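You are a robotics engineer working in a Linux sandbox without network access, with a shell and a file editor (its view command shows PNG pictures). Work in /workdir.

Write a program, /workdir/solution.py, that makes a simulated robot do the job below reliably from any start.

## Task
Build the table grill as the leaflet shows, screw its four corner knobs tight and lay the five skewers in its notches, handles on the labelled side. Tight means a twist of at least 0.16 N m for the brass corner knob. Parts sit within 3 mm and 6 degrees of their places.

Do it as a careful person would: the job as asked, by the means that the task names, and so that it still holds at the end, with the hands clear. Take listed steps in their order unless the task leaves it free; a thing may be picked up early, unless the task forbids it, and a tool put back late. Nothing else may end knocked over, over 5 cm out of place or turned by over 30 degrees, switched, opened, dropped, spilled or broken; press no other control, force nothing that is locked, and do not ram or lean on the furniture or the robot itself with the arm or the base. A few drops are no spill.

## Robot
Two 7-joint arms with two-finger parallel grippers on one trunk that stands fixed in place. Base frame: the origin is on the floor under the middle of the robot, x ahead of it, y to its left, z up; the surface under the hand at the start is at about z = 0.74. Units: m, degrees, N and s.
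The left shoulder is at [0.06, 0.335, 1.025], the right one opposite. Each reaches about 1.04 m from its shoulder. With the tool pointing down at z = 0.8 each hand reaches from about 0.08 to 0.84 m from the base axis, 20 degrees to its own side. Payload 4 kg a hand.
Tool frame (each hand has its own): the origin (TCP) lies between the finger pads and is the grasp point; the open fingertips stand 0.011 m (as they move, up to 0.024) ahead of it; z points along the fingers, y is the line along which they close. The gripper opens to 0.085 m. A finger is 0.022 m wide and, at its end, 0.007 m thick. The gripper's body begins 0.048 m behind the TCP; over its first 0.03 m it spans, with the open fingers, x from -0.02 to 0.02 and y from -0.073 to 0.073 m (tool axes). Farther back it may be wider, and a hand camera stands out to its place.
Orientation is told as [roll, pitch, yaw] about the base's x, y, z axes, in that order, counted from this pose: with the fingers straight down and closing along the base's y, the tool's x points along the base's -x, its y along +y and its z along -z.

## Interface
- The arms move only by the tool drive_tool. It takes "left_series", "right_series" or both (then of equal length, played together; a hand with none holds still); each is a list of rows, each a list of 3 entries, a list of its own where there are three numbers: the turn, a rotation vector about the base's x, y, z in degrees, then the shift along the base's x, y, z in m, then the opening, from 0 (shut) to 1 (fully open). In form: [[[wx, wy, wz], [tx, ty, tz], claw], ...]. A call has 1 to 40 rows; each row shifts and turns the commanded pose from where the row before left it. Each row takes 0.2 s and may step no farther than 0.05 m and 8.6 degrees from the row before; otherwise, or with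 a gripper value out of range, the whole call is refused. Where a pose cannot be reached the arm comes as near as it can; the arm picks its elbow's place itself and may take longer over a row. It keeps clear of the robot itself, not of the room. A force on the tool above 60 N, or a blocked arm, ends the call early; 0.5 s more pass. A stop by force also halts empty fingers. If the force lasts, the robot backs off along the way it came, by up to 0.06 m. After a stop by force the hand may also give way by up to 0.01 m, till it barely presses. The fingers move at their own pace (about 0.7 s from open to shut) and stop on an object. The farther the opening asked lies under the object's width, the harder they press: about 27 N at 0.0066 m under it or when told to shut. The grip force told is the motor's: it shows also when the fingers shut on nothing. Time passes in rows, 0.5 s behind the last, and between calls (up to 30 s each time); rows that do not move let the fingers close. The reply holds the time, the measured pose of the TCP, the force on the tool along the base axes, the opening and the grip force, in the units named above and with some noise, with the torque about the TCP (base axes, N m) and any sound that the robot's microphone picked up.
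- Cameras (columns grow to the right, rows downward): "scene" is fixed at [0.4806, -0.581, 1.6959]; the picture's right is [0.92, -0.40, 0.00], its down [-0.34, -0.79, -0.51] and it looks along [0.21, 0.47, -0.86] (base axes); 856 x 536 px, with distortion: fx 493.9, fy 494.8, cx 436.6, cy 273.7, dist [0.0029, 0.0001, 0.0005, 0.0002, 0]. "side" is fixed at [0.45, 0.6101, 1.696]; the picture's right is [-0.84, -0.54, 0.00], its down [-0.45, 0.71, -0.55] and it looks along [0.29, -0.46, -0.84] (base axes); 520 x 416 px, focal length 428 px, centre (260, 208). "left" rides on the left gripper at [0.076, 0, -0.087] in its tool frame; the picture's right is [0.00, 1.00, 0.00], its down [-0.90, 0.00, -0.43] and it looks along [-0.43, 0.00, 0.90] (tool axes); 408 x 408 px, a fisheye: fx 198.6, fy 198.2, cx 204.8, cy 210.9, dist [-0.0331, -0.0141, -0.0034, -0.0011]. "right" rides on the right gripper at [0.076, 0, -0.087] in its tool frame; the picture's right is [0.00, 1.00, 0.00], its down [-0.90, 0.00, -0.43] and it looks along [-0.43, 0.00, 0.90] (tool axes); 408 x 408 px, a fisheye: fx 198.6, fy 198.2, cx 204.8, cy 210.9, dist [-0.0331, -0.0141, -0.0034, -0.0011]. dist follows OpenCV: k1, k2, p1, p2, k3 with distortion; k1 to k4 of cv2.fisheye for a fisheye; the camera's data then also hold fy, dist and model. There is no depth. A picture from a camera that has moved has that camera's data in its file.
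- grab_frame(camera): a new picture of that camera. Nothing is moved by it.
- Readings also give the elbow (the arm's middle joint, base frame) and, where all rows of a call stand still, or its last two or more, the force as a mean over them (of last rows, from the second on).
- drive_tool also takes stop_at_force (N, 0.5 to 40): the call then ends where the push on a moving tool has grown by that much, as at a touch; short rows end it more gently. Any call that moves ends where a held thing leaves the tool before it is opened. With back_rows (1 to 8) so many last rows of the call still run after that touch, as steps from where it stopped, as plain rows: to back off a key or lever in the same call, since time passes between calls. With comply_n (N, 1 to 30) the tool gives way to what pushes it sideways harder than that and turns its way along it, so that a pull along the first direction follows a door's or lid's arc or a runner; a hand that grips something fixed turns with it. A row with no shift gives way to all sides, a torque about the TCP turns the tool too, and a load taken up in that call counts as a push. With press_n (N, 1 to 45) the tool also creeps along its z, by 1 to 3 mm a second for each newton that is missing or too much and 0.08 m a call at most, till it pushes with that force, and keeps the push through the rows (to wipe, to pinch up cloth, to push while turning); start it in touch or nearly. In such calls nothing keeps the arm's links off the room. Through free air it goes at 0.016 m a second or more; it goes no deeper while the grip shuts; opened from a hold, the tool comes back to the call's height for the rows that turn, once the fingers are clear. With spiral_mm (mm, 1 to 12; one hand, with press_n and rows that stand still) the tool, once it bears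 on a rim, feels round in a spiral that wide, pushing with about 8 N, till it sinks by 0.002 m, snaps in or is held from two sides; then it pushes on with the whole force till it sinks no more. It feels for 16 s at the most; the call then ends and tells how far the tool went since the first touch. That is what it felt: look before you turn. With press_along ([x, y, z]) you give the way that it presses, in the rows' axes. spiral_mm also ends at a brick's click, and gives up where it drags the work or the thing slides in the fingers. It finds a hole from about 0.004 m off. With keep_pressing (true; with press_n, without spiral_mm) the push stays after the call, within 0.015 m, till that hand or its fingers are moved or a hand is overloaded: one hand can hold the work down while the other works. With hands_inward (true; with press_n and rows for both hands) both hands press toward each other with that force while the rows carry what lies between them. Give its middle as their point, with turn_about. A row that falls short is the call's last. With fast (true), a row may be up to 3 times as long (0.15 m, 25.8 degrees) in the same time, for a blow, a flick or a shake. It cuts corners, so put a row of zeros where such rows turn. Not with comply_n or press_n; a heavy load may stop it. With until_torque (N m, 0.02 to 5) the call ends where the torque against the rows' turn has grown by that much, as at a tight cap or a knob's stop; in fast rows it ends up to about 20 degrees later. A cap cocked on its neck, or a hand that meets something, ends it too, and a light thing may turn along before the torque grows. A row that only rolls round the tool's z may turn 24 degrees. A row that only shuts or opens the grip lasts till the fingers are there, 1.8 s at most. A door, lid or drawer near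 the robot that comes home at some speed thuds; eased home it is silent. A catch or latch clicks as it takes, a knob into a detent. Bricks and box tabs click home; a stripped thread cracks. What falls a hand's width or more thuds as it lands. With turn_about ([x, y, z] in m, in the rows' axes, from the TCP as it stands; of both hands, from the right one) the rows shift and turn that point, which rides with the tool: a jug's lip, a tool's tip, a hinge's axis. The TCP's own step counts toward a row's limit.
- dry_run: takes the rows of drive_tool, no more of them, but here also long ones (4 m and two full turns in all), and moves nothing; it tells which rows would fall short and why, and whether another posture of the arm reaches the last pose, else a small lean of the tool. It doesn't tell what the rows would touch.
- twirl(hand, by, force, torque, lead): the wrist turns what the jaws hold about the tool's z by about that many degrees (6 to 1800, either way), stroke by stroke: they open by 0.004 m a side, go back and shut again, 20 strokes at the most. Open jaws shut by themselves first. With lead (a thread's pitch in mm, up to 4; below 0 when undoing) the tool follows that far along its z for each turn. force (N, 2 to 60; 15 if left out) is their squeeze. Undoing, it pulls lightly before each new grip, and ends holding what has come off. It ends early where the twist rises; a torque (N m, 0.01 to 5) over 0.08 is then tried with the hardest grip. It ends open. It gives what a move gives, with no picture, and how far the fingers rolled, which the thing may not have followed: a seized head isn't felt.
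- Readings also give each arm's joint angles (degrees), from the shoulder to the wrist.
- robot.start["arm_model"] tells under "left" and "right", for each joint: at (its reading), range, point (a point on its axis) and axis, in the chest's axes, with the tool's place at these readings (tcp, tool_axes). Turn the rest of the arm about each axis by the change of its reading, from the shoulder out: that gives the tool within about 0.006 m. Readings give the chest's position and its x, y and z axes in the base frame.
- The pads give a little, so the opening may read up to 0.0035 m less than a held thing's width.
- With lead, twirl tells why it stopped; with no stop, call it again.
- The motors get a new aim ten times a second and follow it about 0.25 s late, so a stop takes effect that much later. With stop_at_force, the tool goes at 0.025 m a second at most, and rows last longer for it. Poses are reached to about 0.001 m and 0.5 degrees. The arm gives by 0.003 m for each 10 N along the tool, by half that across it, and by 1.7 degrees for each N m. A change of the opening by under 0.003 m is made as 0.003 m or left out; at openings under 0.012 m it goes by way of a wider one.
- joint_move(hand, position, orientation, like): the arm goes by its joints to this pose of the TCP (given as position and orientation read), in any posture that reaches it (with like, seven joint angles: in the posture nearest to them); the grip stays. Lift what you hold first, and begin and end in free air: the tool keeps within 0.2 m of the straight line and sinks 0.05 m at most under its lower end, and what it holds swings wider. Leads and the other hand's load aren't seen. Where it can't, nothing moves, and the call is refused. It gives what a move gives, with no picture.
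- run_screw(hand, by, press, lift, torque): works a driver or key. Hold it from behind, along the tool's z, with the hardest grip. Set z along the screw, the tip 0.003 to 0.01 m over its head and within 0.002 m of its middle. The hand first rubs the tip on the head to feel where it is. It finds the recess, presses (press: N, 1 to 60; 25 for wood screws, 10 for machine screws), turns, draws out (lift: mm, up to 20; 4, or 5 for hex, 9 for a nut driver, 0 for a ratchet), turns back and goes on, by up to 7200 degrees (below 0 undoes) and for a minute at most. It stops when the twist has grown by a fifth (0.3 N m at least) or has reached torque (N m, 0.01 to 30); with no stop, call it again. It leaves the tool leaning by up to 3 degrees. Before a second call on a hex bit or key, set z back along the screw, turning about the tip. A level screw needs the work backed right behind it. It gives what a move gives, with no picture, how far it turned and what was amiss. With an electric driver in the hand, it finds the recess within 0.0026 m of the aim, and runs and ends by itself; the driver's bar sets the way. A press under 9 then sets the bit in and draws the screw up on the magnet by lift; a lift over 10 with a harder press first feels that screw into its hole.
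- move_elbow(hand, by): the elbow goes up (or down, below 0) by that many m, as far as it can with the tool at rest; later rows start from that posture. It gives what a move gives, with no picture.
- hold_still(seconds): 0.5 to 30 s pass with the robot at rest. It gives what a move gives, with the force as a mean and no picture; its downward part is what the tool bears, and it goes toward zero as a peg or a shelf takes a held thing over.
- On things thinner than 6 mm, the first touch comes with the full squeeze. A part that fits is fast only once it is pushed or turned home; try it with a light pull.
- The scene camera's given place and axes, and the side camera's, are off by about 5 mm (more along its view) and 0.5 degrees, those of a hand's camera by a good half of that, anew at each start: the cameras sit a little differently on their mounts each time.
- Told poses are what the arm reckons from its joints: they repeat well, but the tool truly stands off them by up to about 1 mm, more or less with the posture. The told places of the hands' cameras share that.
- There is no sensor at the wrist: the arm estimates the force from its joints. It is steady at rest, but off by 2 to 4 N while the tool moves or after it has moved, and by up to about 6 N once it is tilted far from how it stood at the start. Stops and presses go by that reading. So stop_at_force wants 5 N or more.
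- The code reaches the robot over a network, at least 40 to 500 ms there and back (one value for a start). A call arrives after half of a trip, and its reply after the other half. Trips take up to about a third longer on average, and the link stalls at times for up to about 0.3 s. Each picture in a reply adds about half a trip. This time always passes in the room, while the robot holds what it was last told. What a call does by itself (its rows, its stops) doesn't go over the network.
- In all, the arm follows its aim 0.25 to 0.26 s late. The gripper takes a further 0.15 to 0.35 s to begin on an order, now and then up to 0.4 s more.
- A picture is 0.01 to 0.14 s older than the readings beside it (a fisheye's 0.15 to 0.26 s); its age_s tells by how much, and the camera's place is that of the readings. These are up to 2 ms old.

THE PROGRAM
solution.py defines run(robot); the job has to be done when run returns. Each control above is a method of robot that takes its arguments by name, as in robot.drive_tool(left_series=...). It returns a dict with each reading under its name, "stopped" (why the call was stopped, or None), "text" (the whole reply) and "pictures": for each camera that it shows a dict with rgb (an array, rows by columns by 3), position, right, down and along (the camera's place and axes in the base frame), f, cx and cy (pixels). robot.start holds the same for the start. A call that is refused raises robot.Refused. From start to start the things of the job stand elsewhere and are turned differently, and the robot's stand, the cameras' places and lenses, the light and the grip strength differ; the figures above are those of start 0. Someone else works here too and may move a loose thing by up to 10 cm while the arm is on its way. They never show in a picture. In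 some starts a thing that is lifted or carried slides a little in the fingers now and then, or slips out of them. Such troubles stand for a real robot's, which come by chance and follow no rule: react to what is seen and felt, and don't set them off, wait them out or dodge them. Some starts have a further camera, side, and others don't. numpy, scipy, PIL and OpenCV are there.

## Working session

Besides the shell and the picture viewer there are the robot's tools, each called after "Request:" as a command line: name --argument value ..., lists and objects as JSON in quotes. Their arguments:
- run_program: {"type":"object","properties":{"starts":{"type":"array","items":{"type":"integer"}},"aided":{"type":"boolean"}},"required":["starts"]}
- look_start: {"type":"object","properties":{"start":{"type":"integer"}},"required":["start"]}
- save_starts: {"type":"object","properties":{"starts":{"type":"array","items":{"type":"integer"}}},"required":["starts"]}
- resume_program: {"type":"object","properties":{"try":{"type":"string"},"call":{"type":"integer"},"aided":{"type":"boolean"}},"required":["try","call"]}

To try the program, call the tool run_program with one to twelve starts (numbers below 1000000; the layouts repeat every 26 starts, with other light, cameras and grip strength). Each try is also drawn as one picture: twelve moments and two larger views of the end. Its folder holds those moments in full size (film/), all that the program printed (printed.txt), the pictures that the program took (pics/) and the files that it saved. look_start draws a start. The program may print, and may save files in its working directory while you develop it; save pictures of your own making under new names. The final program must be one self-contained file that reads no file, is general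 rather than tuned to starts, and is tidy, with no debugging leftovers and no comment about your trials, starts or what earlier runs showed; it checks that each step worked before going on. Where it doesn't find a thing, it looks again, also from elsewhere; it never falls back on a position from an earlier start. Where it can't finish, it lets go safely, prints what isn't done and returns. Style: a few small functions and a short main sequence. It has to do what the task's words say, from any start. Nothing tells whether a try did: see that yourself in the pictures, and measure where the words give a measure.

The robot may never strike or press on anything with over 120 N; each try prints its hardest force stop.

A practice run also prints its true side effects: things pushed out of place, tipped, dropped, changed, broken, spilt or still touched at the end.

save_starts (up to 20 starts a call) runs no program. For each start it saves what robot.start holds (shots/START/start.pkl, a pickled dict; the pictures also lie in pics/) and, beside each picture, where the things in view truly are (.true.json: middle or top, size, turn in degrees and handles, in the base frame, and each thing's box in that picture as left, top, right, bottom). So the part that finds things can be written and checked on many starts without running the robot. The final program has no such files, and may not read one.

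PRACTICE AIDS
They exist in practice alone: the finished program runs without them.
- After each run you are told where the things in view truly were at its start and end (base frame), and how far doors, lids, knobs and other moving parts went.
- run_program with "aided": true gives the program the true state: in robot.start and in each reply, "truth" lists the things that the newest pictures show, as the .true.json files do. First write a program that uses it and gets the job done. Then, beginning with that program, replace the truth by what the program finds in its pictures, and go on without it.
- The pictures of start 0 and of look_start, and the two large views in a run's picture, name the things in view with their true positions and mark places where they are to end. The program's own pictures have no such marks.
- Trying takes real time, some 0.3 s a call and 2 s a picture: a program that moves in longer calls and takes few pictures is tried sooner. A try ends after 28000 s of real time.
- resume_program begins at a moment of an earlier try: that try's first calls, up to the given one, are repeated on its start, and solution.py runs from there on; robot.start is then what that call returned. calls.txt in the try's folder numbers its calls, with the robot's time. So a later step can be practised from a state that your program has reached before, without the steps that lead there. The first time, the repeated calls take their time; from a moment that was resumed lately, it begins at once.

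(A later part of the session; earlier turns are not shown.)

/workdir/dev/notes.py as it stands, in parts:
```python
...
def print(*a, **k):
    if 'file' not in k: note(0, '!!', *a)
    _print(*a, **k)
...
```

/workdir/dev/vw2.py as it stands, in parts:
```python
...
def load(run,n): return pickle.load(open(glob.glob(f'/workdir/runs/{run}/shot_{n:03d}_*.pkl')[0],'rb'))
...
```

Request:
run_program --starts '[1,11,18,7,19,2]' --aided true

```text
start 1: the program ran to its end; ended at 933 s after 553 calls; force stops 0; side effects: none; picture: runs/019_start1/film.png
truly, at the start (base frame, m): notched grill wall middle [0.67, 0.195, 0.778], turned 0.0 degrees; grill end wall middle [0.541, 0.065, 0.778], turned -90.0 degrees; cast charcoal grate middle [0.591, 0.38, 0.754], turned -10.0 degrees; notched grill wall middle [0.67, 0.247, 0.778], turned 0.0 degrees; grill end wall middle [0.525, -0.186, 0.747], turned 86.0 degrees; cast charcoal grate middle [0.751, 0.37, 0.754], turned -163.0 degrees; dark-handled skewer middle [0.7, -0.227, 0.76], turned -90.0 degrees; dark-handled skewer middle [0.7, -0.271, 0.76], turned -90.0 degrees; dark-handled skewer middle [0.7, -0.315, 0.76], turned -90.0 degrees; dark-handled skewer middle [0.7, -0.359, 0.76], turned -90.0 degrees; dark-handled skewer middle [0.763, -0.48, 0.745], turned 128.0 degrees; brass corner knob middle [0.586, -0.106, 0.752], turned -139.0 degrees; brass corner knob middle [0.581, -0.166, 0.752], turned -54.0 degrees; brass corner knob middle [0.515, -0.343, 0.752], turned 164.0 degrees; brass corner knob middle [0.565, -0.49, 0.752], turned 97.0 degrees; table grill pan middle [0.705, -0.015, 0.801], turned -90.0 degrees
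truly, at the end (base frame, m): notched grill wall middle [0.77, -0.016, 0.815], turned 90.0 degrees; grill end wall middle [0.705, 0.129, 0.815], turned 180.0 degrees; cast charcoal grate middle [0.705, 0.045, 0.788], turned 90.0 degrees; notched grill wall middle [0.641, -0.015, 0.815], turned -90.0 degrees; grill end wall middle [0.706, -0.159, 0.815], turned 0.0 degrees; cast charcoal grate middle [0.705, -0.077, 0.788], turned -90.0 degrees; dark-handled skewer middle [0.7, -0.227, 0.76], turned -90.0 degrees; dark-handled skewer middle [0.7, -0.271, 0.76], turned -90.0 degrees; dark-handled skewer middle [0.7, -0.315, 0.76], turned -90.0 degrees; dark-handled skewer middle [0.7, -0.359, 0.76], turned -90.0 degrees; dark-handled skewer middle [0.763, -0.48, 0.745], turned 128.0 degrees; brass corner knob middle [0.77, 0.115, 0.867], turned 81.0 degrees; brass corner knob middle [0.838, 0.075, 0.752], turned -28.0 degrees; brass corner knob middle [0.64, 0.115, 0.868], turned 88.0 degrees; brass corner knob middle [0.77, -0.145, 0.868], turned 36.0 degrees; table grill pan middle [0.705, -0.015, 0.801], turned -90.0 degrees
185 s: the grate is not in the hand
582 s: the knob is not where it was
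834 s: the knob is not where it was
872 s: no clear way for the left arm
933 s: no way to move the knob
933 s: no way to move the knob
933 s: no way to move the knob
933 s: no way to move the knob
933 s: no way to move the knob
933 s: no way to move the knob
933 s: no way to move the knob
933 s: no way to move the knob
933 s: no way to move the knob
933 s: no way to move the knob
Not done: the knob and all that comes after it.

start 11: the program ran to its end; ended at 687 s after 335 calls; force stops 0; side effects: mg end0 is still touched; picture: runs/019_start11/film.png
truly, at the start (base frame, m): notched grill wall middle [0.67, 0.195, 0.778], turned 0.0 degrees; grill end wall middle [0.541, 0.065, 0.778], turned -90.0 degrees; cast charcoal grate middle [0.608, 0.396, 0.754], turned 178.0 degrees; notched grill wall middle [0.67, 0.247, 0.778], turned 0.0 degrees; grill end wall middle [0.541, -0.095, 0.778], turned -90.0 degrees; cast charcoal grate middle [0.903, 0.42, 0.754], turned 80.0 degrees; dark-handled skewer middle [0.677, -0.201, 0.745], turned 92.0 degrees; dark-handled skewer middle [0.7, -0.271, 0.76], turned -90.0 degrees; dark-handled skewer middle [0.7, -0.315, 0.76], turned -90.0 degrees; dark-handled skewer middle [0.7, -0.359, 0.76], turned -90.0 degrees; dark-handled skewer middle [0.7, -0.403, 0.76], turned -90.0 degrees; brass corner knob middle [0.718, -0.514, 0.752], turned -179.0 degrees; brass corner knob middle [0.595, -0.136, 0.752], turned -173.0 degrees; brass corner knob middle [0.808, -0.463, 0.752], turned 154.0 degrees; brass corner knob middle [0.579, -0.454, 0.752], turned 129.0 degrees; table grill pan middle [0.705, -0.015, 0.801], turned -90.0 degrees
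truly, at the end (base frame, m): notched grill wall middle [0.77, -0.014, 0.815], turned 90.0 degrees; grill end wall middle [0.571, -0.285, 0.96], turned 55.0 degrees; cast charcoal grate middle [0.705, -0.077, 0.788], turned -90.0 degrees; notched grill wall middle [0.64, -0.016, 0.815], turned -90.0 degrees; grill end wall middle [0.706, -0.159, 0.815], turned 0.0 degrees; cast charcoal grate middle [0.705, 0.046, 0.788], turned 90.0 degrees; dark-handled skewer middle [0.677, -0.201, 0.745], turned 92.0 degrees; dark-handled skewer middle [0.7, -0.271, 0.76], turned -90.0 degrees; dark-handled skewer middle [0.7, -0.315, 0.76], turned -90.0 degrees; dark-handled skewer middle [0.7, -0.359, 0.76], turned -90.0 degrees; dark-handled skewer middle [0.7, -0.403, 0.76], turned -90.0 degrees; brass corner knob middle [0.718, -0.514, 0.752], turned -179.0 degrees; brass corner knob middle [0.595, -0.136, 0.752], turned -173.0 degrees; brass corner knob middle [0.808, -0.463, 0.752], turned 154.0 degrees; brass corner knob middle [0.579, -0.454, 0.752], turned 129.0 degrees; table grill pan middle [0.705, -0.015, 0.801], turned -90.0 degrees
126 s: the left arm stopped short: out of reach
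278 s: the right arm stopped short: out of reach
669 s: the end wall did not go in
679 s: the right arm stopped short: out of reach
680 s: the right arm stopped short: out of reach
681 s: the right arm stopped short: out of reach
682 s: the right arm stopped short: out of reach
684 s: the right arm stopped short: out of reach
685 s: the right arm stopped short: out of reach
686 s: the right arm stopped short: out of reach
687 s: the right arm stopped short: out of reach
Not done: the end wall and all that comes after it.

start 18: the program ran to its end; ended at 1214 s after 672 calls; force stops 0; side effects: mg skewer1 is still touched; picture: runs/019_start18/film.png
truly, at the start (base frame, m): notched grill wall middle [0.67, 0.195, 0.778], turned 0.0 degrees; grill end wall middle [0.506, 0.113, 0.747], turned -91.0 degrees; cast charcoal grate middle [0.617, 0.429, 0.754], turned 48.0 degrees; notched grill wall middle [0.67, 0.247, 0.778], turned 0.0 degrees; grill end wall middle [0.557, -0.165, 0.751], turned 83.0 degrees; cast charcoal grate middle [0.91, 0.294, 0.754], turned -38.0 degrees; dark-handled skewer middle [0.826, 0.05, 0.745], turned -170.0 degrees; dark-handled skewer middle [0.7, -0.271, 0.76], turned -90.0 degrees; dark-handled skewer middle [0.633, -0.468, 0.745], turned 87.0 degrees; dark-handled skewer middle [0.7, -0.359, 0.76], turned -90.0 degrees; dark-handled skewer middle [0.7, -0.403, 0.76], turned -90.0 degrees; brass corner knob middle [0.596, -0.136, 0.752], turned -127.0 degrees; brass corner knob middle [0.578, -0.021, 0.752], turned 54.0 degrees; brass corner knob middle [0.515, -0.346, 0.752], turned -160.0 degrees; brass corner knob middle [0.545, -0.261, 0.752], turned 159.0 degrees; table grill pan middle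 [0.705, -0.015, 0.801], turned -90.0 degrees
truly, at the end (base frame, m): notched grill wall middle [0.77, -0.016, 0.815], turned 90.0 degrees; grill end wall middle [0.706, 0.129, 0.815], turned 180.0 degrees; cast charcoal grate middle [0.705, -0.077, 0.788], turned -91.0 degrees; notched grill wall middle [0.64, -0.015, 0.815], turned -90.0 degrees; grill end wall middle [0.706, -0.159, 0.815], turned 0.0 degrees; cast charcoal grate middle [0.705, 0.045, 0.788], turned -90.0 degrees; dark-handled skewer middle [0.826, 0.05, 0.745], turned -170.0 degrees; dark-handled skewer middle [0.682, -0.11, 0.831], turned 90.0 degrees; dark-handled skewer middle [0.633, -0.468, 0.745], turned 87.0 degrees; dark-handled skewer middle [0.7, -0.359, 0.76], turned -90.0 degrees; dark-handled skewer middle [0.7, -0.403, 0.76], turned -90.0 degrees; brass corner knob middle [0.64, 0.115, 0.868], turned -69.0 degrees; brass corner knob middle [0.77, 0.115, 0.868], turned 78.0 degrees; brass corner knob middle [0.77, -0.145, 0.868], turned 127.0 degrees; brass corner knob middle [0.673, -0.075, 0.792], turned -103.0 degrees; table grill pan middle [0.705, -0.015, 0.801], turned -90.0 degrees
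816 s: the knob is not where it was
925 s: the knob is not where it was
942 s: the knob is not where it was
1010 s: the fingers missed the knob
1065 s: the knob is not where it was
1135 s: the fingers met something on the way to the knob
1155 s: the fingers met something on the way to the knob
1176 s: the fingers met something on the way to the knob
1194 s: the fingers met something on the way to the knob
1214 s: the fingers met something on the way to the knob
Not done: the knob and all that comes after it.

start 7: the program ran to its end; ended at 217 s after 109 calls; force stops 0; side effects: mg grate0 is still touched; picture: runs/019_start7/film.png
truly, at the start (base frame, m): notched grill wall middle [0.72, 0.195, 0.778], turned 0.0 degrees; grill end wall middle [0.61, 0.108, 0.761], turned 82.0 degrees; cast charcoal grate middle [0.607, 0.421, 0.754], turned -153.0 degrees; notched grill wall middle [0.72, 0.247, 0.778], turned 0.0 degrees; grill end wall middle [0.61, -0.134, 0.751], turned 88.0 degrees; cast charcoal grate middle [0.83, 0.354, 0.754], turned 45.0 degrees; dark-handled skewer middle [0.75, -0.227, 0.76], turned -90.0 degrees; dark-handled skewer middle [0.75, -0.271, 0.76], turned -90.0 degrees; dark-handled skewer middle [0.75, -0.315, 0.76], turned -90.0 degrees; dark-handled skewer middle [0.75, -0.359, 0.76], turned -90.0 degrees; dark-handled skewer middle [0.75, -0.403, 0.76], turned -90.0 degrees; brass corner knob middle [0.836, -0.538, 0.752], turned -64.0 degrees; brass corner knob middle [0.605, -0.459, 0.752], turned -110.0 degrees; brass corner knob middle [0.679, -0.459, 0.752], turned -40.0 degrees; brass corner knob middle [0.581, -0.289, 0.752], turned -123.0 degrees; table grill pan middle [0.755, -0.015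, 0.801], turned -90.0 degrees
truly, at the end (base frame, m): notched grill wall middle [0.72, 0.195, 0.778], turned 0.0 degrees; grill end wall middle [0.61, 0.108, 0.761], turned 82.0 degrees; cast charcoal grate middle [0.491, 0.219, 0.977], turned -95.0 degrees; notched grill wall middle [0.72, 0.247, 0.778], turned 0.0 degrees; grill end wall middle [0.61, -0.134, 0.751], turned 88.0 degrees; cast charcoal grate middle [0.83, 0.354, 0.754], turned 45.0 degrees; dark-handled skewer middle [0.75, -0.227, 0.76], turned -90.0 degrees; dark-handled skewer middle [0.75, -0.271, 0.76], turned -90.0 degrees; dark-handled skewer middle [0.75, -0.315, 0.76], turned -90.0 degrees; dark-handled skewer middle [0.75, -0.359, 0.76], turned -90.0 degrees; dark-handled skewer middle [0.75, -0.403, 0.76], turned -90.0 degrees; brass corner knob middle [0.836, -0.538, 0.752], turned -64.0 degrees; brass corner knob middle [0.605, -0.459, 0.752], turned -110.0 degrees; brass corner knob middle [0.679, -0.459, 0.752], turned -40.0 degrees; brass corner knob middle [0.581, -0.289, 0.752], turned -123.0 degrees; table grill pan middle [0.755, -0.015, 0.801], turned -90.0 degrees
200 s: the right arm stopped short: out of reach
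208 s: the right arm stopped short: out of reach
209 s: the right arm stopped short: out of reach
210 s: the right arm stopped short: out of reach
212 s: the right arm stopped short: out of reach
213 s: the right arm stopped short: out of reach
214 s: the right arm stopped short: out of reach
216 s: the right arm stopped short: out of reach
217 s: the right arm stopped short: out of reach
Not done: the grate and all that comes after it.

start 19: the program ran to its end; ended at 926 s after 541 calls; force stops 0; side effects: none; picture: runs/019_start19/film.png
truly, at the start (base frame, m): notched grill wall middle [0.67, 0.195, 0.778], turned 0.0 degrees; grill end wall middle [0.538, 0.099, 0.761], turned -20.0 degrees; cast charcoal grate middle [0.574, 0.471, 0.754], turned 157.0 degrees; notched grill wall middle [0.67, 0.247, 0.778], turned 0.0 degrees; grill end wall middle [0.687, -0.206, 0.759], turned -2.0 degrees; cast charcoal grate middle [0.868, 0.391, 0.754], turned -25.0 degrees; dark-handled skewer middle [0.823, -0.091, 0.745], turned 11.0 degrees; dark-handled skewer middle [0.7, -0.271, 0.76], turned -90.0 degrees; dark-handled skewer middle [0.7, -0.315, 0.76], turned -90.0 degrees; dark-handled skewer middle [0.7, -0.359, 0.76], turned -90.0 degrees; dark-handled skewer middle [0.7, -0.403, 0.76], turned -90.0 degrees; brass corner knob middle [0.606, -0.47, 0.752], turned -13.0 degrees; brass corner knob middle [0.495, -0.084, 0.752], turned 18.0 degrees; brass corner knob middle [0.763, -0.478, 0.752], turned -113.0 degrees; brass corner knob middle [0.525, -0.026, 0.752], turned -92.0 degrees; table grill pan middle [0.705, -0.015, 0.801], turned -90.0 degrees
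truly, at the end (base frame, m): notched grill wall middle [0.77, -0.015, 0.815], turned 90.0 degrees; grill end wall middle [0.707, 0.129, 0.815], turned 180.0 degrees; cast charcoal grate middle [0.706, -0.077, 0.788], turned 89.0 degrees; notched grill wall middle [0.641, -0.015, 0.815], turned -90.0 degrees; grill end wall middle [0.706, -0.159, 0.815], turned 0.0 degrees; cast charcoal grate middle [0.707, 0.045, 0.788], turned -91.0 degrees; dark-handled skewer middle [0.823, -0.091, 0.745], turned 11.0 degrees; dark-handled skewer middle [0.7, -0.271, 0.76], turned -90.0 degrees; dark-handled skewer middle [0.7, -0.315, 0.76], turned -90.0 degrees; dark-handled skewer middle [0.7, -0.359, 0.76], turned -90.0 degrees; dark-handled skewer middle [0.7, -0.403, 0.76], turned -90.0 degrees; brass corner knob middle [0.642, 0.115, 0.868], turned -37.0 degrees; brass corner knob middle [0.806, 0.123, 0.752], turned -127.0 degrees; brass corner knob middle [0.77, -0.145, 0.868], turned -28.0 degrees; brass corner knob middle [0.772, 0.115, 0.868], turned 49.0 degrees; table grill pan middle [0.706, -0.015, 0.801], turned -90.0 degrees
533 s: the end wall did not go in
673 s: the knob is not where it was
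926 s: no way to move the knob
926 s: no way to move the knob
926 s: no way to move the knob
926 s: no way to move the knob
926 s: no way to move the knob
926 s: no way to move the knob
926 s: no way to move the knob
926 s: no way to move the knob
926 s: no way to move the knob
926 s: no way to move the knob
Not done: the knob and all that comes after it.

start 2: the program crashed; ended at 5 s after 3 calls; force stops 0; side effects: none; picture: runs/019_start2/film.png
truly, at the start (base frame, m): notched grill wall middle [0.67, 0.145, 0.778], turned 0.0 degrees; grill end wall middle [0.541, 0.015, 0.778], turned -90.0 degrees; cast charcoal grate middle [0.6, 0.364, 0.754], turned 173.0 degrees; notched grill wall middle [0.67, 0.197, 0.778], turned 0.0 degrees; grill end wall middle [0.541, -0.145, 0.778], turned -90.0 degrees; cast charcoal grate middle [0.761, 0.347, 0.754], turned -106.0 degrees; dark-handled skewer middle [0.749, -0.244, 0.745], turned -6.0 degrees; dark-handled skewer middle [0.491, -0.149, 0.745], turned 6.0 degrees; dark-handled skewer middle [0.7, -0.365, 0.76], turned -90.0 degrees; dark-handled skewer middle [0.7, -0.409, 0.76], turned -90.0 degrees; dark-handled skewer middle [0.719, -0.454, 0.76], turned 95.0 degrees; brass corner knob middle [0.597, 0.013, 0.752], turned 146.0 degrees; brass corner knob middle [0.713, -0.575, 0.752], turned -4.0 degrees; brass corner knob middle [0.542, -0.269, 0.752], turned 176.0 degrees; brass corner knob middle [0.561, -0.527, 0.752], turned -172.0 degrees; table grill pan middle [0.705, -0.065, 0.801], turned -90.0 degrees
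truly, at the end (base frame, m): notched grill wall middle [0.67, 0.145, 0.778], turned 0.0 degrees; grill end wall middle [0.541, 0.015, 0.778], turned -90.0 degrees; cast charcoal grate middle [0.6, 0.364, 0.754], turned 173.0 degrees; notched grill wall middle [0.67, 0.197, 0.778], turned 0.0 degrees; grill end wall middle [0.541, -0.145, 0.778], turned -90.0 degrees; cast charcoal grate middle [0.761, 0.347, 0.754], turned -106.0 degrees; dark-handled skewer middle [0.749, -0.244, 0.745], turned -6.0 degrees; dark-handled skewer middle [0.491, -0.149, 0.745], turned 6.0 degrees; dark-handled skewer middle [0.7, -0.365, 0.76], turned -90.0 degrees; dark-handled skewer middle [0.7, -0.409, 0.76], turned -90.0 degrees; dark-handled skewer middle [0.719, -0.454, 0.76], turned 95.0 degrees; brass corner knob middle [0.597, 0.013, 0.752], turned 146.0 degrees; brass corner knob middle [0.713, -0.575, 0.752], turned -4.0 degrees; brass corner knob middle [0.542, -0.269, 0.752], turned 176.0 degrees; brass corner knob middle [0.561, -0.527, 0.752], turned -172.0 degrees; table grill pan middle [0.705, -0.065, 0.801], turned -90.0 degrees
Traceback (most recent call last):
  File "solution.py", line 1015, in travel
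    self.move(*self.route(target, solids), rest=1)
    ~~~~~~~~~^^^^^^^^^^^^^^^^^^^^^^^^^^^^^^^^^^^^^
  File "solution.py", line 976, in move
    return self.drive(self.rows(self.path(targets, step, spin), rest), **options)
           ~~~~~~~~~~^^^^^^^^^^^^^^^^^^^^^^^^^^^^^^^^^^^^^^^^^^^^^^^^^^^^^^^^^^^^
  File "solution.py", line 970, in drive
    raise Stuck(f"the {self.name} arm stopped short: {stopped or 'out of reach'}")
<run_path>.Stuck: the right arm stopped short: out of reach

During handling of the above exception, another exception occurred:

Traceback (most recent call last):
  File "solution.py", line 1579, in run
    shop.get_bearings()
    ~~~~~~~~~~~~~~~~~^^
  File "solution.py", line 1138, in get_bearings
    views += self.survey(stations)
             ~~~~~~~~~~~^^^^^^^^^^
  File "solution.py", line 1116, in survey
    self.park(self.other(arm))
    ~~~~~~~~~^^^^^^^^^^^^^^^^^
  File "solution.py", line 1078, in park
    self.go(arm, arm.home)
    ~~~~~~~^^^^^^^^^^^^^^^
  File "solution.py", line 1074, in go
    arm.travel(target, self.obstacles(arm))
    ~~~~~~~~~~^^^^^^^^^^^^^^^^^^^^^^^^^^^^^
  File "solution.py", line 1018, in travel
    self.move(*self.route(target, solids), step=0.02, spin=4, rest=1)
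    ~~~~~~~~~^^^^^^^^^^^^^^^^^^^^^^^^^^^^^^^^^^^^^^^^^^^^^^^^^^^^^^^^
  File "solution.py", line 976, in move
    return self.drive(self.rows(self.path(targets, step, spin), rest), **options)
           ~~~~~~~~~~^^^^^^^^^^^^^^^^^^^^^^^^^^^^^^^^^^^^^^^^^^^^^^^^^^^^^^^^^^^^
  File "solution.py", line 970, in drive
    raise Stuck(f"the {self.name} arm stopped short: {stopped or 'out of reach'}")
<run_path>.Stuck: the right arm stopped short: out of reach
```

```bash
cd /workdir; for s in 2 7 11 1 18 19; do echo == $s; grep "stuck" runs/019_start$s/log.txt | head -6 | cut -c1-420; done; grep -h twirl runs/019_*/log.txt | cut -c1-700; python3 - <<'EOF'
import pickle
d=pickle.load(open('shots/2/start.pkl','rb'))
for k,v in d.items():
    if 'right_' in k or 'allow' in k: print(k,v)
print(d['arm_model'])
EOF
```

```text
== 2
   3 c  1 p0 stuck right None [0.4497, -0.428, 1.0249] [0.4, -0.2, -76.4] [30.1, 65.6, 123.9, 95.9, -59.0, 117.3, -175.3] [-0.4, 2.6, -0.1] time: 2.7 left_position: [0.5415, 0.0496, 1.0968] left_orientation: [-0.1, 0.0, 0.0] left_force: [-0.7, 0.5, -0.3] left_ft_torque: [-0.02, -0.11, 0.0] left_finger_gap: 0.0851 left_grip_force: 0.0 left_joint angles: [23.3, 36.7, -16.7, 46.8, 9.9, 97.6, 144.5] left_elbow: [0.292, 0
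   5 c  1 p0 stuck right None [0.4482, -0.4291, 1.0251] [0.4, -0.1, -76.8] [29.9, 65.5, 123.8, 96.0, -58.8, 117.3, -175.5] [0.5, 1.8, -0.2] time: 4.8 left_position: [0.5415, 0.0495, 1.0967] left_orientation: [-0.1, 0.0, 0.0] left_force: [-0.8, 0.5, -0.3] left_ft_torque: [-0.04, -0.1, 0.03] left_finger_gap: 0.0851 left_grip_force: 0.1 left_joint angles: [23.3, 36.7, -16.7, 46.7, 9.9, 97.6, 144.5] left_elbow: [0.292, 0
== 7
 200 c 27 p31 stuck right None [0.7514, -0.066, 0.8298] [-0.4, 2.6, -179.9] [21.1, 80.5, 3.1, 1.1, -2.5, 95.8, -20.9] [1.2, 0.8, -4.1] time: 200.1 left_position: [0.4204, 0.4494, 1.0498] left_orientation: [0.5, 0.0, -180.0] left_force: [0.0, 0.4, -0.2] left_ft_torque: [-0.16, 0.01, 0.14] left_finger_gap: 0.0237 left_grip_force: 0.0 left_joint angles: [-52.8, 14.7, -43.3, 93.1, 9.9, 76.3, 8.0] left_elbow: [0.1162, 0.4
 206 c 28 p31 stuck right None [0.4944, 0.2244, 0.9482] [-0.9, 1.0, 174.6] [52.1, 70.9, 9.0, 1.1, -8.6, 106.7, -57.1] [0.2, 1.3, -4.8] time: 206.5 left_position: [0.4204, 0.4494, 1.0498] left_orientation: [0.5, 0.0, -180.0] left_force: [0.2, 0.6, -0.1] left_ft_torque: [-0.2, -0.02, 0.09] left_finger_gap: 0.0237 left_grip_force: 0.1 left_joint angles: [-52.8, 14.7, -43.3, 93.1, 9.9, 76.3, 8.0] left_elbow: [0.117, 0.41
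 208 c 28 p31 stuck right None [0.4962, 0.2256, 0.9464] [-1.2, 1.0, 174.6] [51.9, 71.1, 9.0, 1.1, -8.8, 106.3, -57.1] [0.6, -0.2, -4.7] time: 207.8 left_position: [0.4204, 0.4494, 1.0498] left_orientation: [0.5, 0.1, -180.0] left_force: [0.1, 0.6, 0.0] left_ft_torque: [-0.19, -0.01, 0.09] left_finger_gap: 0.0237 left_grip_force: 0.1 left_joint angles: [-52.8, 14.7, -43.3, 93.1, 9.9, 76.3, 8.0] left_elbow: [0.116, 0.4
 209 c 28 p31 stuck right None [0.4947, 0.2246, 0.9552] [-1.4, 1.2, 174.6] [52.1, 70.1, 10.4, 1.7, -10.0, 106.5, -57.1] [0.0, 0.1, -4.9] time: 209.1 left_position: [0.4204, 0.4494, 1.0498] left_orientation: [0.5, 0.0, -180.0] left_force: [0.1, 0.6, 0.0] left_ft_torque: [-0.19, -0.02, 0.09] left_finger_gap: 0.0237 left_grip_force: 0.0 left_joint angles: [-52.8, 14.7, -43.3, 93.1, 9.9, 76.3, 8.0] left_elbow: [0.116, 0.
 210 c 28 p31 stuck right None [0.4941, 0.2236, 0.9637] [-1.6, 1.4, 174.6] [52.1, 69.3, 12.6, 1.8, -12.2, 106.8, -57.0] [0.6, 0.3, -6.0] time: 210.5 left_position: [0.4204, 0.4493, 1.0498] left_orientation: [0.5, 0.1, -180.0] left_force: [0.1, 0.5, 0.0] left_ft_torque: [-0.18, -0.01, 0.09] left_finger_gap: 0.0237 left_grip_force: 0.0 left_joint angles: [-52.8, 14.7, -43.3, 93.1, 9.9, 76.3, 8.0] left_elbow: [0.116, 0.
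 212 c 28 p31 stuck right None [0.4938, 0.222, 0.9716] [-1.9, 1.4, 174.5] [52.0, 68.8, 14.6, 1.3, -14.2, 107.6, -57.1] [-0.4, 0.2, -4.2] time: 212.0 left_position: [0.4204, 0.4494, 1.0498] left_orientation: [0.5, 0.1, -180.0] left_force: [0.1, 0.6, 0.0] left_ft_torque: [-0.19, -0.01, 0.09] left_finger_gap: 0.0237 left_grip_force: 0.1 left_joint angles: [-52.8, 14.7, -43.3, 93.2, 9.9, 76.3, 8.1] left_elbow: [0.116, 0.
== 11
 125 c 17 p20 stuck left None [0.6158, 0.0205, 0.9339] [39.6, -6.6, -102.4] [-0.7, 42.8, -54.2, 101.9, 90.3, 40.2, 176.1] [-0.3, -1.9, -1.9] time: 125.0 left_position: [0.6158, 0.0205, 0.9339] left_orientation: [39.6, -6.6, -102.4] left_force: [-0.3, -1.9, -1.9] left_ft_torque: [-0.23, -0.47, 0.14] left_finger_gap: 0.0 left_grip_force: 26.0 left_joint angles: [-0.7, 42.8, -54.2, 101.9, 90.3, 40.2, 176.1] left_elbow: 
 126 c 17 p20 stuck left None [0.6152, 0.0199, 0.9362] [39.7, -6.6, -102.0] [-1.0, 43.0, -55.2, 101.8, 90.4, 41.2, 175.8] [-0.6, -1.5, -0.7] time: 126.2 left_position: [0.6152, 0.0199, 0.9362] left_orientation: [39.7, -6.6, -102.0] left_force: [-0.6, -1.5, -0.7] left_ft_torque: [-0.3, -0.39, 0.08] left_finger_gap: 0.0 left_grip_force: 25.6 left_joint angles: [-1.0, 43.0, -55.2, 101.8, 90.4, 41.2, 175.8] left_elbow: [
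 128 c 17 p20 stuck left None [0.6152, 0.0204, 0.9387] [40.2, -6.6, -102.1] [-1.0, 42.6, -55.1, 102.2, 91.1, 41.0, 175.0] [-1.2, -1.7, -0.8] time: 127.6 left_position: [0.6152, 0.0204, 0.9387] left_orientation: [40.2, -6.6, -102.1] left_force: [-1.2, -1.7, -0.8] left_ft_torque: [-0.29, -0.49, 0.15] left_finger_gap: 0.0 left_grip_force: 25.6 left_joint angles: [-1.0, 42.6, -55.1, 102.2, 91.1, 41.0, 175.0] left_elbow: 
 278 c 24 p35 stuck right None [0.6419, 0.1932, 0.8467] [6.7, 12.7, -149.3] [45.9, 79.3, 10.4, 2.3, -0.6, 87.9, -15.0] [0.7, -0.8, -0.3] time: 277.6 left_position: [0.4199, 0.4497, 1.0493] left_orientation: [0.1, 0.1, -179.9] left_force: [0.3, 0.0, -0.9] left_ft_torque: [0.0, -0.08, 0.23] left_finger_gap: 0.0236 left_grip_force: 0.0 left_joint angles: [-35.3, 11.4, -20.3, 94.0, 3.9, 75.3, 14.3] left_elbow: [0.1229, 0
 678 c 47 p96 stuck right None [0.594, -0.2674, 0.9984] [-24.3, -11.0, -134.0] [-5.3, 58.1, -27.6, 30.4, 9.0, 117.0, 31.3] [-0.2, -0.3, -0.4] time: 677.5 left_position: [0.6457, 0.0007, 0.9458] left_orientation: [27.9, 11.9, -177.4] left_force: [-1.8, -1.0, -1.1] left_ft_torque: [-0.05, -0.44, 0.08] left_finger_gap: 0.0 left_grip_force: 26.0 left_joint angles: [4.8, 43.3, -28.1, 74.4, -2.1, 43.2, -20.7] left_elbow: [
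 679 c 47 p96 stuck right None [0.5918, -0.2783, 0.9788] [-27.5, -10.4, -130.0] [-3.2, 59.1, -12.2, 30.5, -2.5, 117.5, 41.2] [-1.9, -0.9, -0.4] time: 679.1 left_position: [0.6457, 0.0008, 0.9458] left_orientation: [27.9, 11.9, -177.4] left_force: [-2.0, -1.0, -1.2] left_ft_torque: [-0.06, -0.45, 0.09] left_finger_gap: 0.0 left_grip_force: 25.5 left_joint angles: [4.8, 43.3, -28.1, 74.4, -2.1, 43.2, -20.7] left_elbow:
== 1
== 18
 198 c 24 p30 stuck left stopped in row 6 (left hand): the arm was blocked; the commanded pose is now the measured one [0.8461, 0.2935, 0.8027] [9.3, 23.1, 145.1] [-7.9, 76.6, -12.6, 21.5, -10.4, 71.1, 45.4] [0.8, 0.9, -4.7] time: 197.8 left_position: [0.8461, 0.2935, 0.8027] left_orientation: [9.3, 23.1, 145.1] left_force: [0.8, 0.9, -4.7] left_ft_torque: [0.09, 0.2, 0.1] left_finger_gap: 0.04 left_grip_force: 34.3 
== 19
 112 c 24 p20 stuck left None [0.6145, 0.0164, 0.942] [40.5, -6.6, -102.3] [-2.2, 44.4, -58.9, 101.9, 92.8, 44.2, 175.0] [-1.6, 0.0, -1.0] time: 112.4 left_position: [0.6145, 0.0164, 0.942] left_orientation: [40.5, -6.6, -102.3] left_force: [-1.6, 0.0, -1.0] left_ft_torque: [-0.16, -0.14, 0.13] left_finger_gap: 0.0 left_grip_force: 33.4 left_joint angles: [-2.2, 44.4, -58.9, 101.9, 92.8, 44.2, 175.0] left_elbow: [0.3
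 741 c 55 p118 twirl the grip shut on nothing | , 1.1] right_mean force: [-1.12, -1.75, 1.09] right_ft_torque: [0.16, -0.15, -0.06] right_finger_gap: 0.0 right_grip_force: 22.1 right_joint angles: [-29.4, 11.0, -12.8, 93.9, 2.2, 75.4, 16.4] right_elbow: [0.126, -0.3741, 1.438] chest position: [-0.0001, -0.0, 1.0249] chest axes: [[1.0, 0.0, 0.0], [0.0, 1.0, 0.0], [0.0, 0.0, 1.0]] fingers rolled: 441.0 strokes: 6 stopped: the grip shut on nothing [-0.  0.  0.]
 652 c 48 p93 twirl the grip shut on nothing | n force: [-1.38, -0.37, 0.34] right_ft_torque: [0.0, -0.34, -0.13] right_finger_gap: 0.0 right_grip_force: 28.2 right_joint angles: [-34.9, 11.3, -19.8, 93.9, 3.9, 75.6, 14.4] right_elbow: [0.1232, -0.3811, 1.4381] chest position: [-0.0002, 0.0, 1.0249] chest axes: [[1.0, 0.0, 0.0], [0.0, 1.0, 0.0], [0.0, 0.0, 1.0]] stops so far: 1 fingers rolled: 285.0 strokes: 3 stopped: the grip shut on nothing [-0.  0.  0.]
 787 c 63 p123 twirl the grip shut on nothing |  -0.8] right_mean force: [1.21, 1.77, -0.87] right_ft_torque: [-0.2, 0.13, 0.07] right_finger_gap: 0.0 right_grip_force: 34.0 right_joint angles: [-49.2, 13.8, -38.6, 93.4, 8.7, 75.9, 9.4] right_elbow: [0.1178, -0.4071, 1.4341] chest position: [0.0001, -0.0001, 1.0247] chest axes: [[1.0, 0.0, 0.0], [0.0, 1.0, 0.0], [0.0, 0.0, 1.0]] fingers rolled: 267.0 strokes: 5 stopped: the grip shut on nothing [-0.  0.  0.]
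right_position [0.4727, -0.4114, 1.0076]
right_orientation [0.1, 0.0, -0.1]
right_force [0.0, 0.0, 0.0]
right_ft_torque [0.0, 0.0, 0.0]
right_finger_gap 0.0851
right_grip_force 0.1
right_joint angles [26.0, 22.4, 53.2, 94.2, -18.8, 72.9, -149.4]
right_elbow [0.212, -0.265, 1.4122]
{'left': {'at': [23.32, 36.66, -16.68, 46.79, 9.93, 97.56, 144.48], 'range': [[-175.0, 175.0], [-126.0, 126.0], [-175.0, 175.0], [2.0, 145.0], [-175.0, 175.0], [-117.0, 117.0], [-175.0, 175.0]], 'point': [[0.06, 0.33, -0.1284], [0.0621, 0.3349, 0.0], [0.18, 0.2911, 0.1688], [0.2916, 0.2363, 0.3386], [0.456, 0.1113, 0.3673], [0.5414, 0.0502, 0.3813], [0.5414, 0.0499, 0.2139]], 'axis': [[0.0, 0.0, -1.0], [0.3958, 0.9183, 0.0], [0.5483, -0.2363, 0.8022], [0.5905, 0.7886, -0.1713], [0.807, -0.5755, 0.1324], [0.5807, 0.8141, -0.0005], [0.0004, -0.0009, -1.0]], 'slides': [False, False, False, False, False, False, False], 'tcp': [0.5414, 0.0498, 0.0718], 'tool_axes': [[-1.0, -0.0003, -0.0004], [-0.0003, 1.0, -0.0009], [0.0004, -0.0009, -1.0]]}, 'right': {'at': [26.02, 22.42, 53.17, 94.15, -18.76, 72.93, -149.36], 'range': [[-175.0, 175.0], [-126.0, 126.0], [-175.0, 175.0], [2.0, 145.0], [-175.0, 175.0], [-117.0, 117.0], [-175.0, 175.0]], 'point': [[0.06, -0.33, -0.1284], [0.0624, -0.3348, 0.0], [0.1373, -0.3054, 0.1945], [0.212, -0.2647, 0.387], [0.3859, -0.3607, 0.3236], [0.473, -0.4121, 0.2923], [0.4731, -0.4115, 0.1248]], 'axis': [[0.0, 0.0, 1.0], [-0.4386, 0.8987, 0.0], [-0.3428, -0.1673, -0.9244], [0.4019, 0.8633, -0.3053], [-0.822, 0.4871, 0.2951], [0.5103, 0.86, 0.0021], [0.0003, -0.0026, 1.0]], 'slides': [False, False, False, False, False, False, False], 'tcp': [0.473, -0.4112, -0.0172], 'tool_axes': [[-1.0, 0.0008, 0.0003], [0.0008, 1.0, 0.0026], [-0.0003, 0.0026, -1.0]]}}
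```

```bash
cd /workdir; grep -v travel runs/019_start1/log.txt | grep -v "  pan " | awk '$1>=560' | cut -c1-150; echo; grep -v travel runs/019_start19/log.txt | grep -v "  pan " | awk '$1>=470 && $1<600' | cut -c1-150
```

```text
 562 c 48 p97   slid [ 2.4  0.3 -1.6  0.   0.  -0. ] 0.69
 562 c 48 p97   held knob [768. 115. 880.] err [-1.9  0.9 -1.9] yaw 0.0 tilt 0.2/0.0
 562 c 48 p97   line up 0.015 [-1.7  0.2 -3.1  0.2  0.1 -0.1]
 566 c 48 p98   slid [ 1.2 -0.  -1.7  0.   0.  -0. ] 0.71
 566 c 48 p98   held knob [769. 115. 881.] err [-1.9  0.6 -3.6] yaw 0.0 tilt 0.3/0.0
 566 c 48 p98   line up 0.015 [-1.   0.3 -1.9 -0.3  0.1  0.4]
 569 c 49 p99   slid [ 1.8 -0.  -1.1 -0.  -0.   0. ] 0.72
 569 c 49 p99   held knob [769. 115. 883.] err [-3.6  1.5 -6.1] yaw 0.0 tilt 0.2/0.0
 569 c 49 p99   line up 0.015 [-0.5  0.3 -0.3 -0.  -0.2  0.3]
 574 c 49 p99   knob height 0.00018089751492655903
 582 c 49 p101 gone knob [-0.7 -0.7]
 582 c 49 p101 !! 582 s: the knob is not where it was
 589 c 50 p104     knob [ 0.7  0.7 -0.3]
 589 c 50 p104   found knob [838.  74. 752.] err [-0.4 -0.7 -0.2] yaw 0.0 tilt 0.0/0.0
 589 c 50 p104 plan knob left 1.4 True [ 585. -105.  752.] lean 16 slant 0
 598 c 51 p106   refined 0.39 0.59 knob [ 585. -106.  752.] err [-1.1  0.2 -0.3] yaw 0.0 tilt 0.0/0.0
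 598 c 51 p106 plan knob left 1.5 True [ 585. -106.  752.] lean 16 slant 0
 602 c 51 p107   refined 0.84 0.66 knob [ 585. -106.  752.] err [-1.1  0.2 -0.3] yaw 0.0 tilt 0.0/0.0
 609 c 51 p107   gap 0.0235 short [-0.3  0.3  0.3]
 617 c 52 p108   slid [ 1.3  0.8 -1.2 -0.  -0.   0. ] 0.68
 617 c 52 p108   held knob [769. 116. 881.] err [-1.6  1.7 -2. ] yaw 0.0 tilt 0.4/0.0
 617 c 52 p108   line up 0.015 [-0.4  1.3 -2.2  0.4 -0.   0.2]
 620 c 52 p109   slid [ 0.1  0.8 -1.4  0.  -0.  -0. ] 0.69
 620 c 52 p109   held knob [771. 115. 883.] err [-1.3  1.3 -2.3] yaw 0.0 tilt 0.4/0.0
 620 c 52 p109   line up 0.015 [ 0.3  1.5 -0.5  0.4 -0.   0.2]
 626 c 52 p109   knob height 0.003252419044573629
 632 c 52 p109   knob height -0.0032475809554263213
 638 c 53 p111   refined 0.67 0.67 knob [770. 113. 866.] err [-0.4 -1.8 -2.4] yaw 0.0 tilt 1.0/0.0
 638 c 53 p111 misfit knob 1.07
 638 c 53 p111 plan knob left 0.5 True [770. 113. 866.] lean 16 slant 0
 645 c 53 p113   refined 0.71 0.73 knob [769. 115. 868.] err [-0.6 -0.3 -0.2] yaw 0.0 tilt 1.0/0.0
 645 c 53 p113 plan knob left 0.4 True [769. 115. 868.] lean 16 slant 0
 649 c 53 p114   refined 0.76 0.74 knob [769. 115. 868.] err [-1.  -0.5  0. ] yaw 0.0 tilt 1.0/0.0
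 656 c 54 p114   gap 0.0233 short [ 0.2 -0.2  0.9]
 662 c 54 p115   slid [ 1.5  0.5 -2.1 -0.   0.   0. ] 0.69
 662 c 54 p115   held knob [769. 114. 880.] err [-1.4  0.1 -1.8] yaw 0.0 tilt 0.3/1.0
 662 c 54 p115   line up 0.015 [-0.9 -0.5 -3.   0.3  0.  -0.5]
 665 c 54 p116   slid [ 1.3  0.2 -2.  -0.   0.   0. ] 0.71
 665 c 54 p116   held knob [769. 115. 882.] err [-2.4  1.6 -4.2] yaw 0.0 tilt 0.2/1.0
 665 c 54 p116   line up 0.015 [-1.2  0.3 -1.4 -0.   0.2 -0.1]
 670 c 54 p116   knob height 0.0005683107403440246
 676 c 55 p118   refined 0.67 0.67 knob [770. 114. 867.] err [ 0.1 -1.4 -1.1] yaw 0.0 tilt 0.1/0.0
 676 c 55 p118 misfit knob 0.55
 741 c 55 p118 twirl the grip shut on nothing | , 1.1] right_mean force: [-1.12, -1.75, 1.09] right_ft_torque: [0.16, -0.15, -0.06] right_finger_gap: 
 744 c 55 p118 plan knob right 0.8 True [ 565. -488.  752.] lean 16 slant 0
 753 c 55 p120   refined 0.70 0.73 knob [ 565. -490.  752.] err [-0.2  0.  -0.3] yaw 0.0 tilt 0.0/0.0
 753 c 55 p120 plan knob right 0.8 True [ 565. -490.  752.] lean 16 slant 0
 759 c 56 p121   refined 0.84 0.76 knob [ 564. -490.  752.] err [-0.6 -0.3 -0.2] yaw 0.0 tilt 0.0/0.0
 765 c 56 p121   gap 0.0233 short [0.6 0.5 0.1]
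 773 c 56 p122   slid [ 1.8  0.3 -1.6  0.  -0.  -0. ] 0.71
 773 c 56 p122   held knob [ 768. -145.  882.] err [-0.7 -0.4 -2.4] yaw 0.0 tilt 0.2/0.0
 773 c 56 p122   line up 0.015 [ 1.2 -0.8 -1.6 -0.2 -0.  -0.1]
 776 c 56 p123   slid [ 0.9  0.3 -0.9 -0.  -0.   0. ] 0.73
 776 c 56 p123   held knob [ 769. -146.  882.] err [-1.9 -0.7 -3.5] yaw 0.0 tilt 0.4/0.0
 776 c 56 p123   line up 0.015 [ 0.5  0.1 -0.8  0.1  0.4 -0.2]
 781 c 56 p123   knob height 0.0020168101995472476
 788 c 57 p125   refined 0.65 0.69 knob [ 770. -146.  867.] err [ 0.  -1.  -0.8] yaw 0.0 tilt 0.1/0.0
 788 c 57 p125 misfit knob 0.41
 788 c 57 p125 plan knob right 0.9 True [ 514. -342.  752.] lean 16 slant 0
 796 c 58 p127   refined 0.72 0.70 knob [ 514. -343.  752.] err [-0.9 -0.3 -0. ] yaw 0.0 tilt 0.0/0.0
 796 c 58 p127 plan knob right 0.8 True [ 514. -343.  752.] lean 16 slant 0
 800 c 58 p128   refined 0.87 0.75 knob [ 514. -343.  752.] err [-0.7 -0.5 -0.2] yaw 0.0 tilt 0.0/0.0
 807 c 58 p128   gap 0.024 short [0.6 0.3 0. ]
 815 c 58 p129   slid [ 0.8  0.7 -1.1 -0.  -0.   0. ] 0.72
 815 c 58 p129   held knob [639. 114. 881.] err [-0.9 -0.8 -1.6] yaw 0.0 tilt 0.2/0.0
 815 c 58 p129   line up 0.015 [-0.3  0.4 -1.9  0.2 -0.1 -0.5]
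 819 c 59 p130   slid [ 1.2  0.3 -1.1  0.  -0.  -0. ] 0.74
 819 c 59 p130   held knob [639. 114. 881.] err [-1.2 -1.7 -2.7] yaw 0.0 tilt 0.5/0.0
 819 c 59 p130   line up 0.015 [-0.4  1.2 -1.9  0.1  0.5  0.1]
 822 c 59 p131   slid [ 1.8  0.9 -2.   0.  -0.  -0. ] 0.75
 822 c 59 p131   held knob [639. 113. 881.] err [-2.  -2.6 -5.4] yaw 0.0 tilt 0.1/0.0
 822 c 59 p131   line up 0.015 [-1.   0.6 -2.6  0.  -0.1 -0.3]
 827 c 59 p131   knob height 0.0006832271998523654
 834 c 60 p133 gone knob [-0.7 -0.7]
 834 c 60 p133 !! 834 s: the knob is not where it was
 845 c 60 p136     knob [ 0.4 -0.3 -0.4]
 845 c 60 p136   found knob [715. 140. 751.] err [-0.5 -0.2 -0.6] yaw 0.0 tilt 0.0/0.0
 845 c 61 p136 plan knob left 1.8 True [715. 140. 752.] lean 32 slant 0
 853 c 61 p138   refined 0.73 0.74 knob [716. 140. 751.] err [ 0.3 -0.3 -1. ] yaw 0.0 tilt 0.0/0.0
 853 c 61 p138 plan knob left 1.9 True [716. 140. 751.] lean 32 slant 0
 862 c 61 p139   refined 0.73 0.74 knob [716. 140. 751.] err [ 0.4 -0.5 -1.2] yaw 0.0 tilt 0.0/0.0
 870 c 61 p139   gap 0.0235 short [ 0.8 -1.   1. ]
 872 c 62 p139 !! 872 s: no clear way for the left arm
 884 c 62 p139 plan knob left 0.8 True [527. 249. 751.] lean 8 slant 0
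 889 c 62 p141   refined 0.73 0.66 knob [527. 249. 751.] err [-0.7  0.1 -0.5] yaw 0.0 tilt 0.1/0.0
 889 c 63 p141 plan knob left 0.7 True [527. 249. 752.] lean 8 slant 0
 892 c 63 p142   refined 0.69 0.67 knob [528. 249. 752.] err [-0.   0.1 -0.2] yaw 0.0 tilt 0.1/0.0
 899 c 63 p142   gap 0.024 short [-0.4  0.2  0.9]
 908 c 63 p143   slid [-0.9  0.5 -1.2  0.   0.   0. ] 0.64
 908 c 63 p143   held knob [641. 113. 882.] err [-1.  -2.7 -1.3] yaw 0.0 tilt 0.4/0.0
 908 c 63 p143   line up 0.015 [-0.7 -1.4 -1.5 -0.3  0.3  0. ]
 911 c 63 p144   slid [ 0.4 -0.  -0.6  0.   0.  -0. ] 0.65
 911 c 63 p144   held knob [640. 115. 882.] err [-0.9 -2.2 -1.8] yaw 0.0 tilt 0.4/0.0
 911 c 63 p144   line up 0.015 [ 0.2  0.3 -1.   0.4 -0.   0. ]
 916 c 63 p144   knob height 0.004794977487522667
 926 c 63 p144   knob height -0.003005022512477362
 933 c 64 p146   refined 0.69 0.71 knob [640. 114. 868.] err [ 0.3 -0.7 -0.2] yaw 0.0 tilt 1.1/0.0
 933 c 64 p146 misfit knob 0.23
 933 c 64 p146 !! 933 s: no way to move the knob
 933 c 65 p146 !! 933 s: no way to move the knob
 933 c 65 p146 !! 933 s: no way to move the knob
 933 c 66 p146 !! 933 s: no way to move the knob
 933 c 67 p146 !! 933 s: no way to move the knob
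 933 c 67 p146 !! 933 s: no way to move the knob
 933 c 68 p146 !! 933 s: no way to move the knob
 933 c 68 p146 !! 933 s: no way to move the knob
 933 c 69 p146 !! 933 s: no way to move the knob
 933 c 69 p146 !! 933 s: no way to move the knob
 933 c 69 p146 !! Not done: the knob and all that comes after it.

 470 c 46 p78   refined 0.36 0.66 end wall [ 700. -159.  816.] err [-6.1 -0.4  0.7] yaw -0.0 tilt 0.9/1.0
 470 c 46 p78 misfit end wall 0.50
 470 c 46 p78 plan end wall left 1.1 True [542. 109. 769.] lean 15 slant 0
 480 c 46 p80   refined 0.35 0.72 end wall [538.  99. 762.] err [-0.2 -0.1  0.7] yaw 0.3 tilt 35.4/36.0
 480 c 47 p80 plan end wall left 1.1 True [542. 110. 770.] lean 15 slant 0
 485 c 47 p81   refined 0.95 0.77 end wall [538.  99. 762.] err [-0.2 -0.1  0.9] yaw 0.3 tilt 35.2/36.0
 492 c 47 p81   gap 0.0019 short [ 0.9  1.3 -0.5]
 507 c 48 p83   slid [ 3.5 -0.3 -5.1 -0.4 -1.6 -1.1] 0.75
 507 c 48 p83   held end wall [704. 129. 906.] err [-0.7  2.1 -1.9] yaw -1.0 tilt 1.7/1.0
 507 c 48 p83   line up 0.097 [ 0.1 -0.9 -6.1 -1.   1.4 -1. ]
 511 c 48 p85   slid [ 0.4 -0.4 -0.  -0.6 -0.2 -1. ] 0.77
 511 c 48 p85   held end wall [705. 129. 913.] err [ 0.1  1.8 -1.4] yaw -1.9 tilt 1.1/1.0
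 511 c 48 p85   line up 0.097 [ 0.  -0.6  0.4 -1.   0.4 -0.9]
 518 c 49 p87   slid [-0.   0.2  0.1 -0.5 -0.4  0. ] 0.75
 518 c 49 p87   held end wall [706. 129. 890.] err [-0.3  3.  -0.8] yaw -2.0 tilt 0.5/2.0
 518 c 49 p87   line up 0.075 [-0.6 -0.   0.2 -0.   0.5  0. ]
 528 c 49 p89   slid [-0.1 -0.3 -0.1  0.3  0.   0.2] 0.74
 528 c 49 p89   held end wall [706. 129. 882.] err [ 0.3  1.5 -1.6] yaw -2.3 tilt 0.1/2.0
 528 c 49 p89   feet [67.5 67.3] [-0.9  0.3  1.4 -0.1 -0.1 -0.3] [-2.0, 0.5, -0.5]
 533 c 49 p89 !! 533 s: the end wall did not go in
 546 c 50 p89 plan end wall left 0.3 True [773. 529. 763.] lean 15 slant 0
 557 c 50 p91   refined 0.57 0.52 end wall [749. 537. 747.] err [ 1.3  0.2 -0.1] yaw 1.4 tilt 57.3/59.0
 557 c 50 p91 plan end wall left 0.4 True [751. 530. 759.] lean 15 slant 14
 562 c 51 p92   refined 0.71 0.78 end wall [749. 537. 747.] err [ 1.  -0.4 -0.1] yaw 0.3 tilt 58.7/59.0
 570 c 51 p92   gap 0.0031 short [-0.1 -0.3  1.4]
 583 c 51 p94   slid [ 1.6  0.2  0.8 -0.4 -0.6 -0.6] 0.66
 583 c 51 p94   held end wall [705. 129. 912.] err [-0.3 -0.   0.7] yaw -0.3 tilt 0.7/1.0
 583 c 51 p94   line up 0.097 [ 0.  -0.2 -0.4 -0.4  0.6 -0.3]
 590 c 52 p96   slid [-1.1  0.2 -0.6 -0.1  1.9 -0.2] 0.68
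 590 c 52 p96   held end wall [704. 129. 889.] err [-0.7  0.2 -0. ] yaw -0.1 tilt 2.2/2.0
 590 c 52 p96   line up 0.075 [ 1.9 -0.9 -1.2 -0.7 -2.1 -0.2]
 594 c 53 p98   slid [ 0.6 -0.4  1.9  0.3 -0.3  0.4] 0.65
 594 c 53 p98   held end wall [703. 128. 892.] err [-1.6 -0.4  2.1] yaw -0.3 tilt 0.5/0.0
 594 c 53 p98   line up 0.075 [1.1 1.5 2.1 0.3 0.4 0.6]
 598 c 54 p100   slid [ 0.1  0.3 -2.6 -0.5 -0.5 -0.6] 0.69
 598 c 54 p100   held end wall [705. 129. 887.] err [-0.6  1.2 -0.9] yaw -0.3 tilt 0.7/0.0
 598 c 54 p100   line up 0.075 [-0.4 -0.8 -3.1 -0.6  0.3 -0.3]
```

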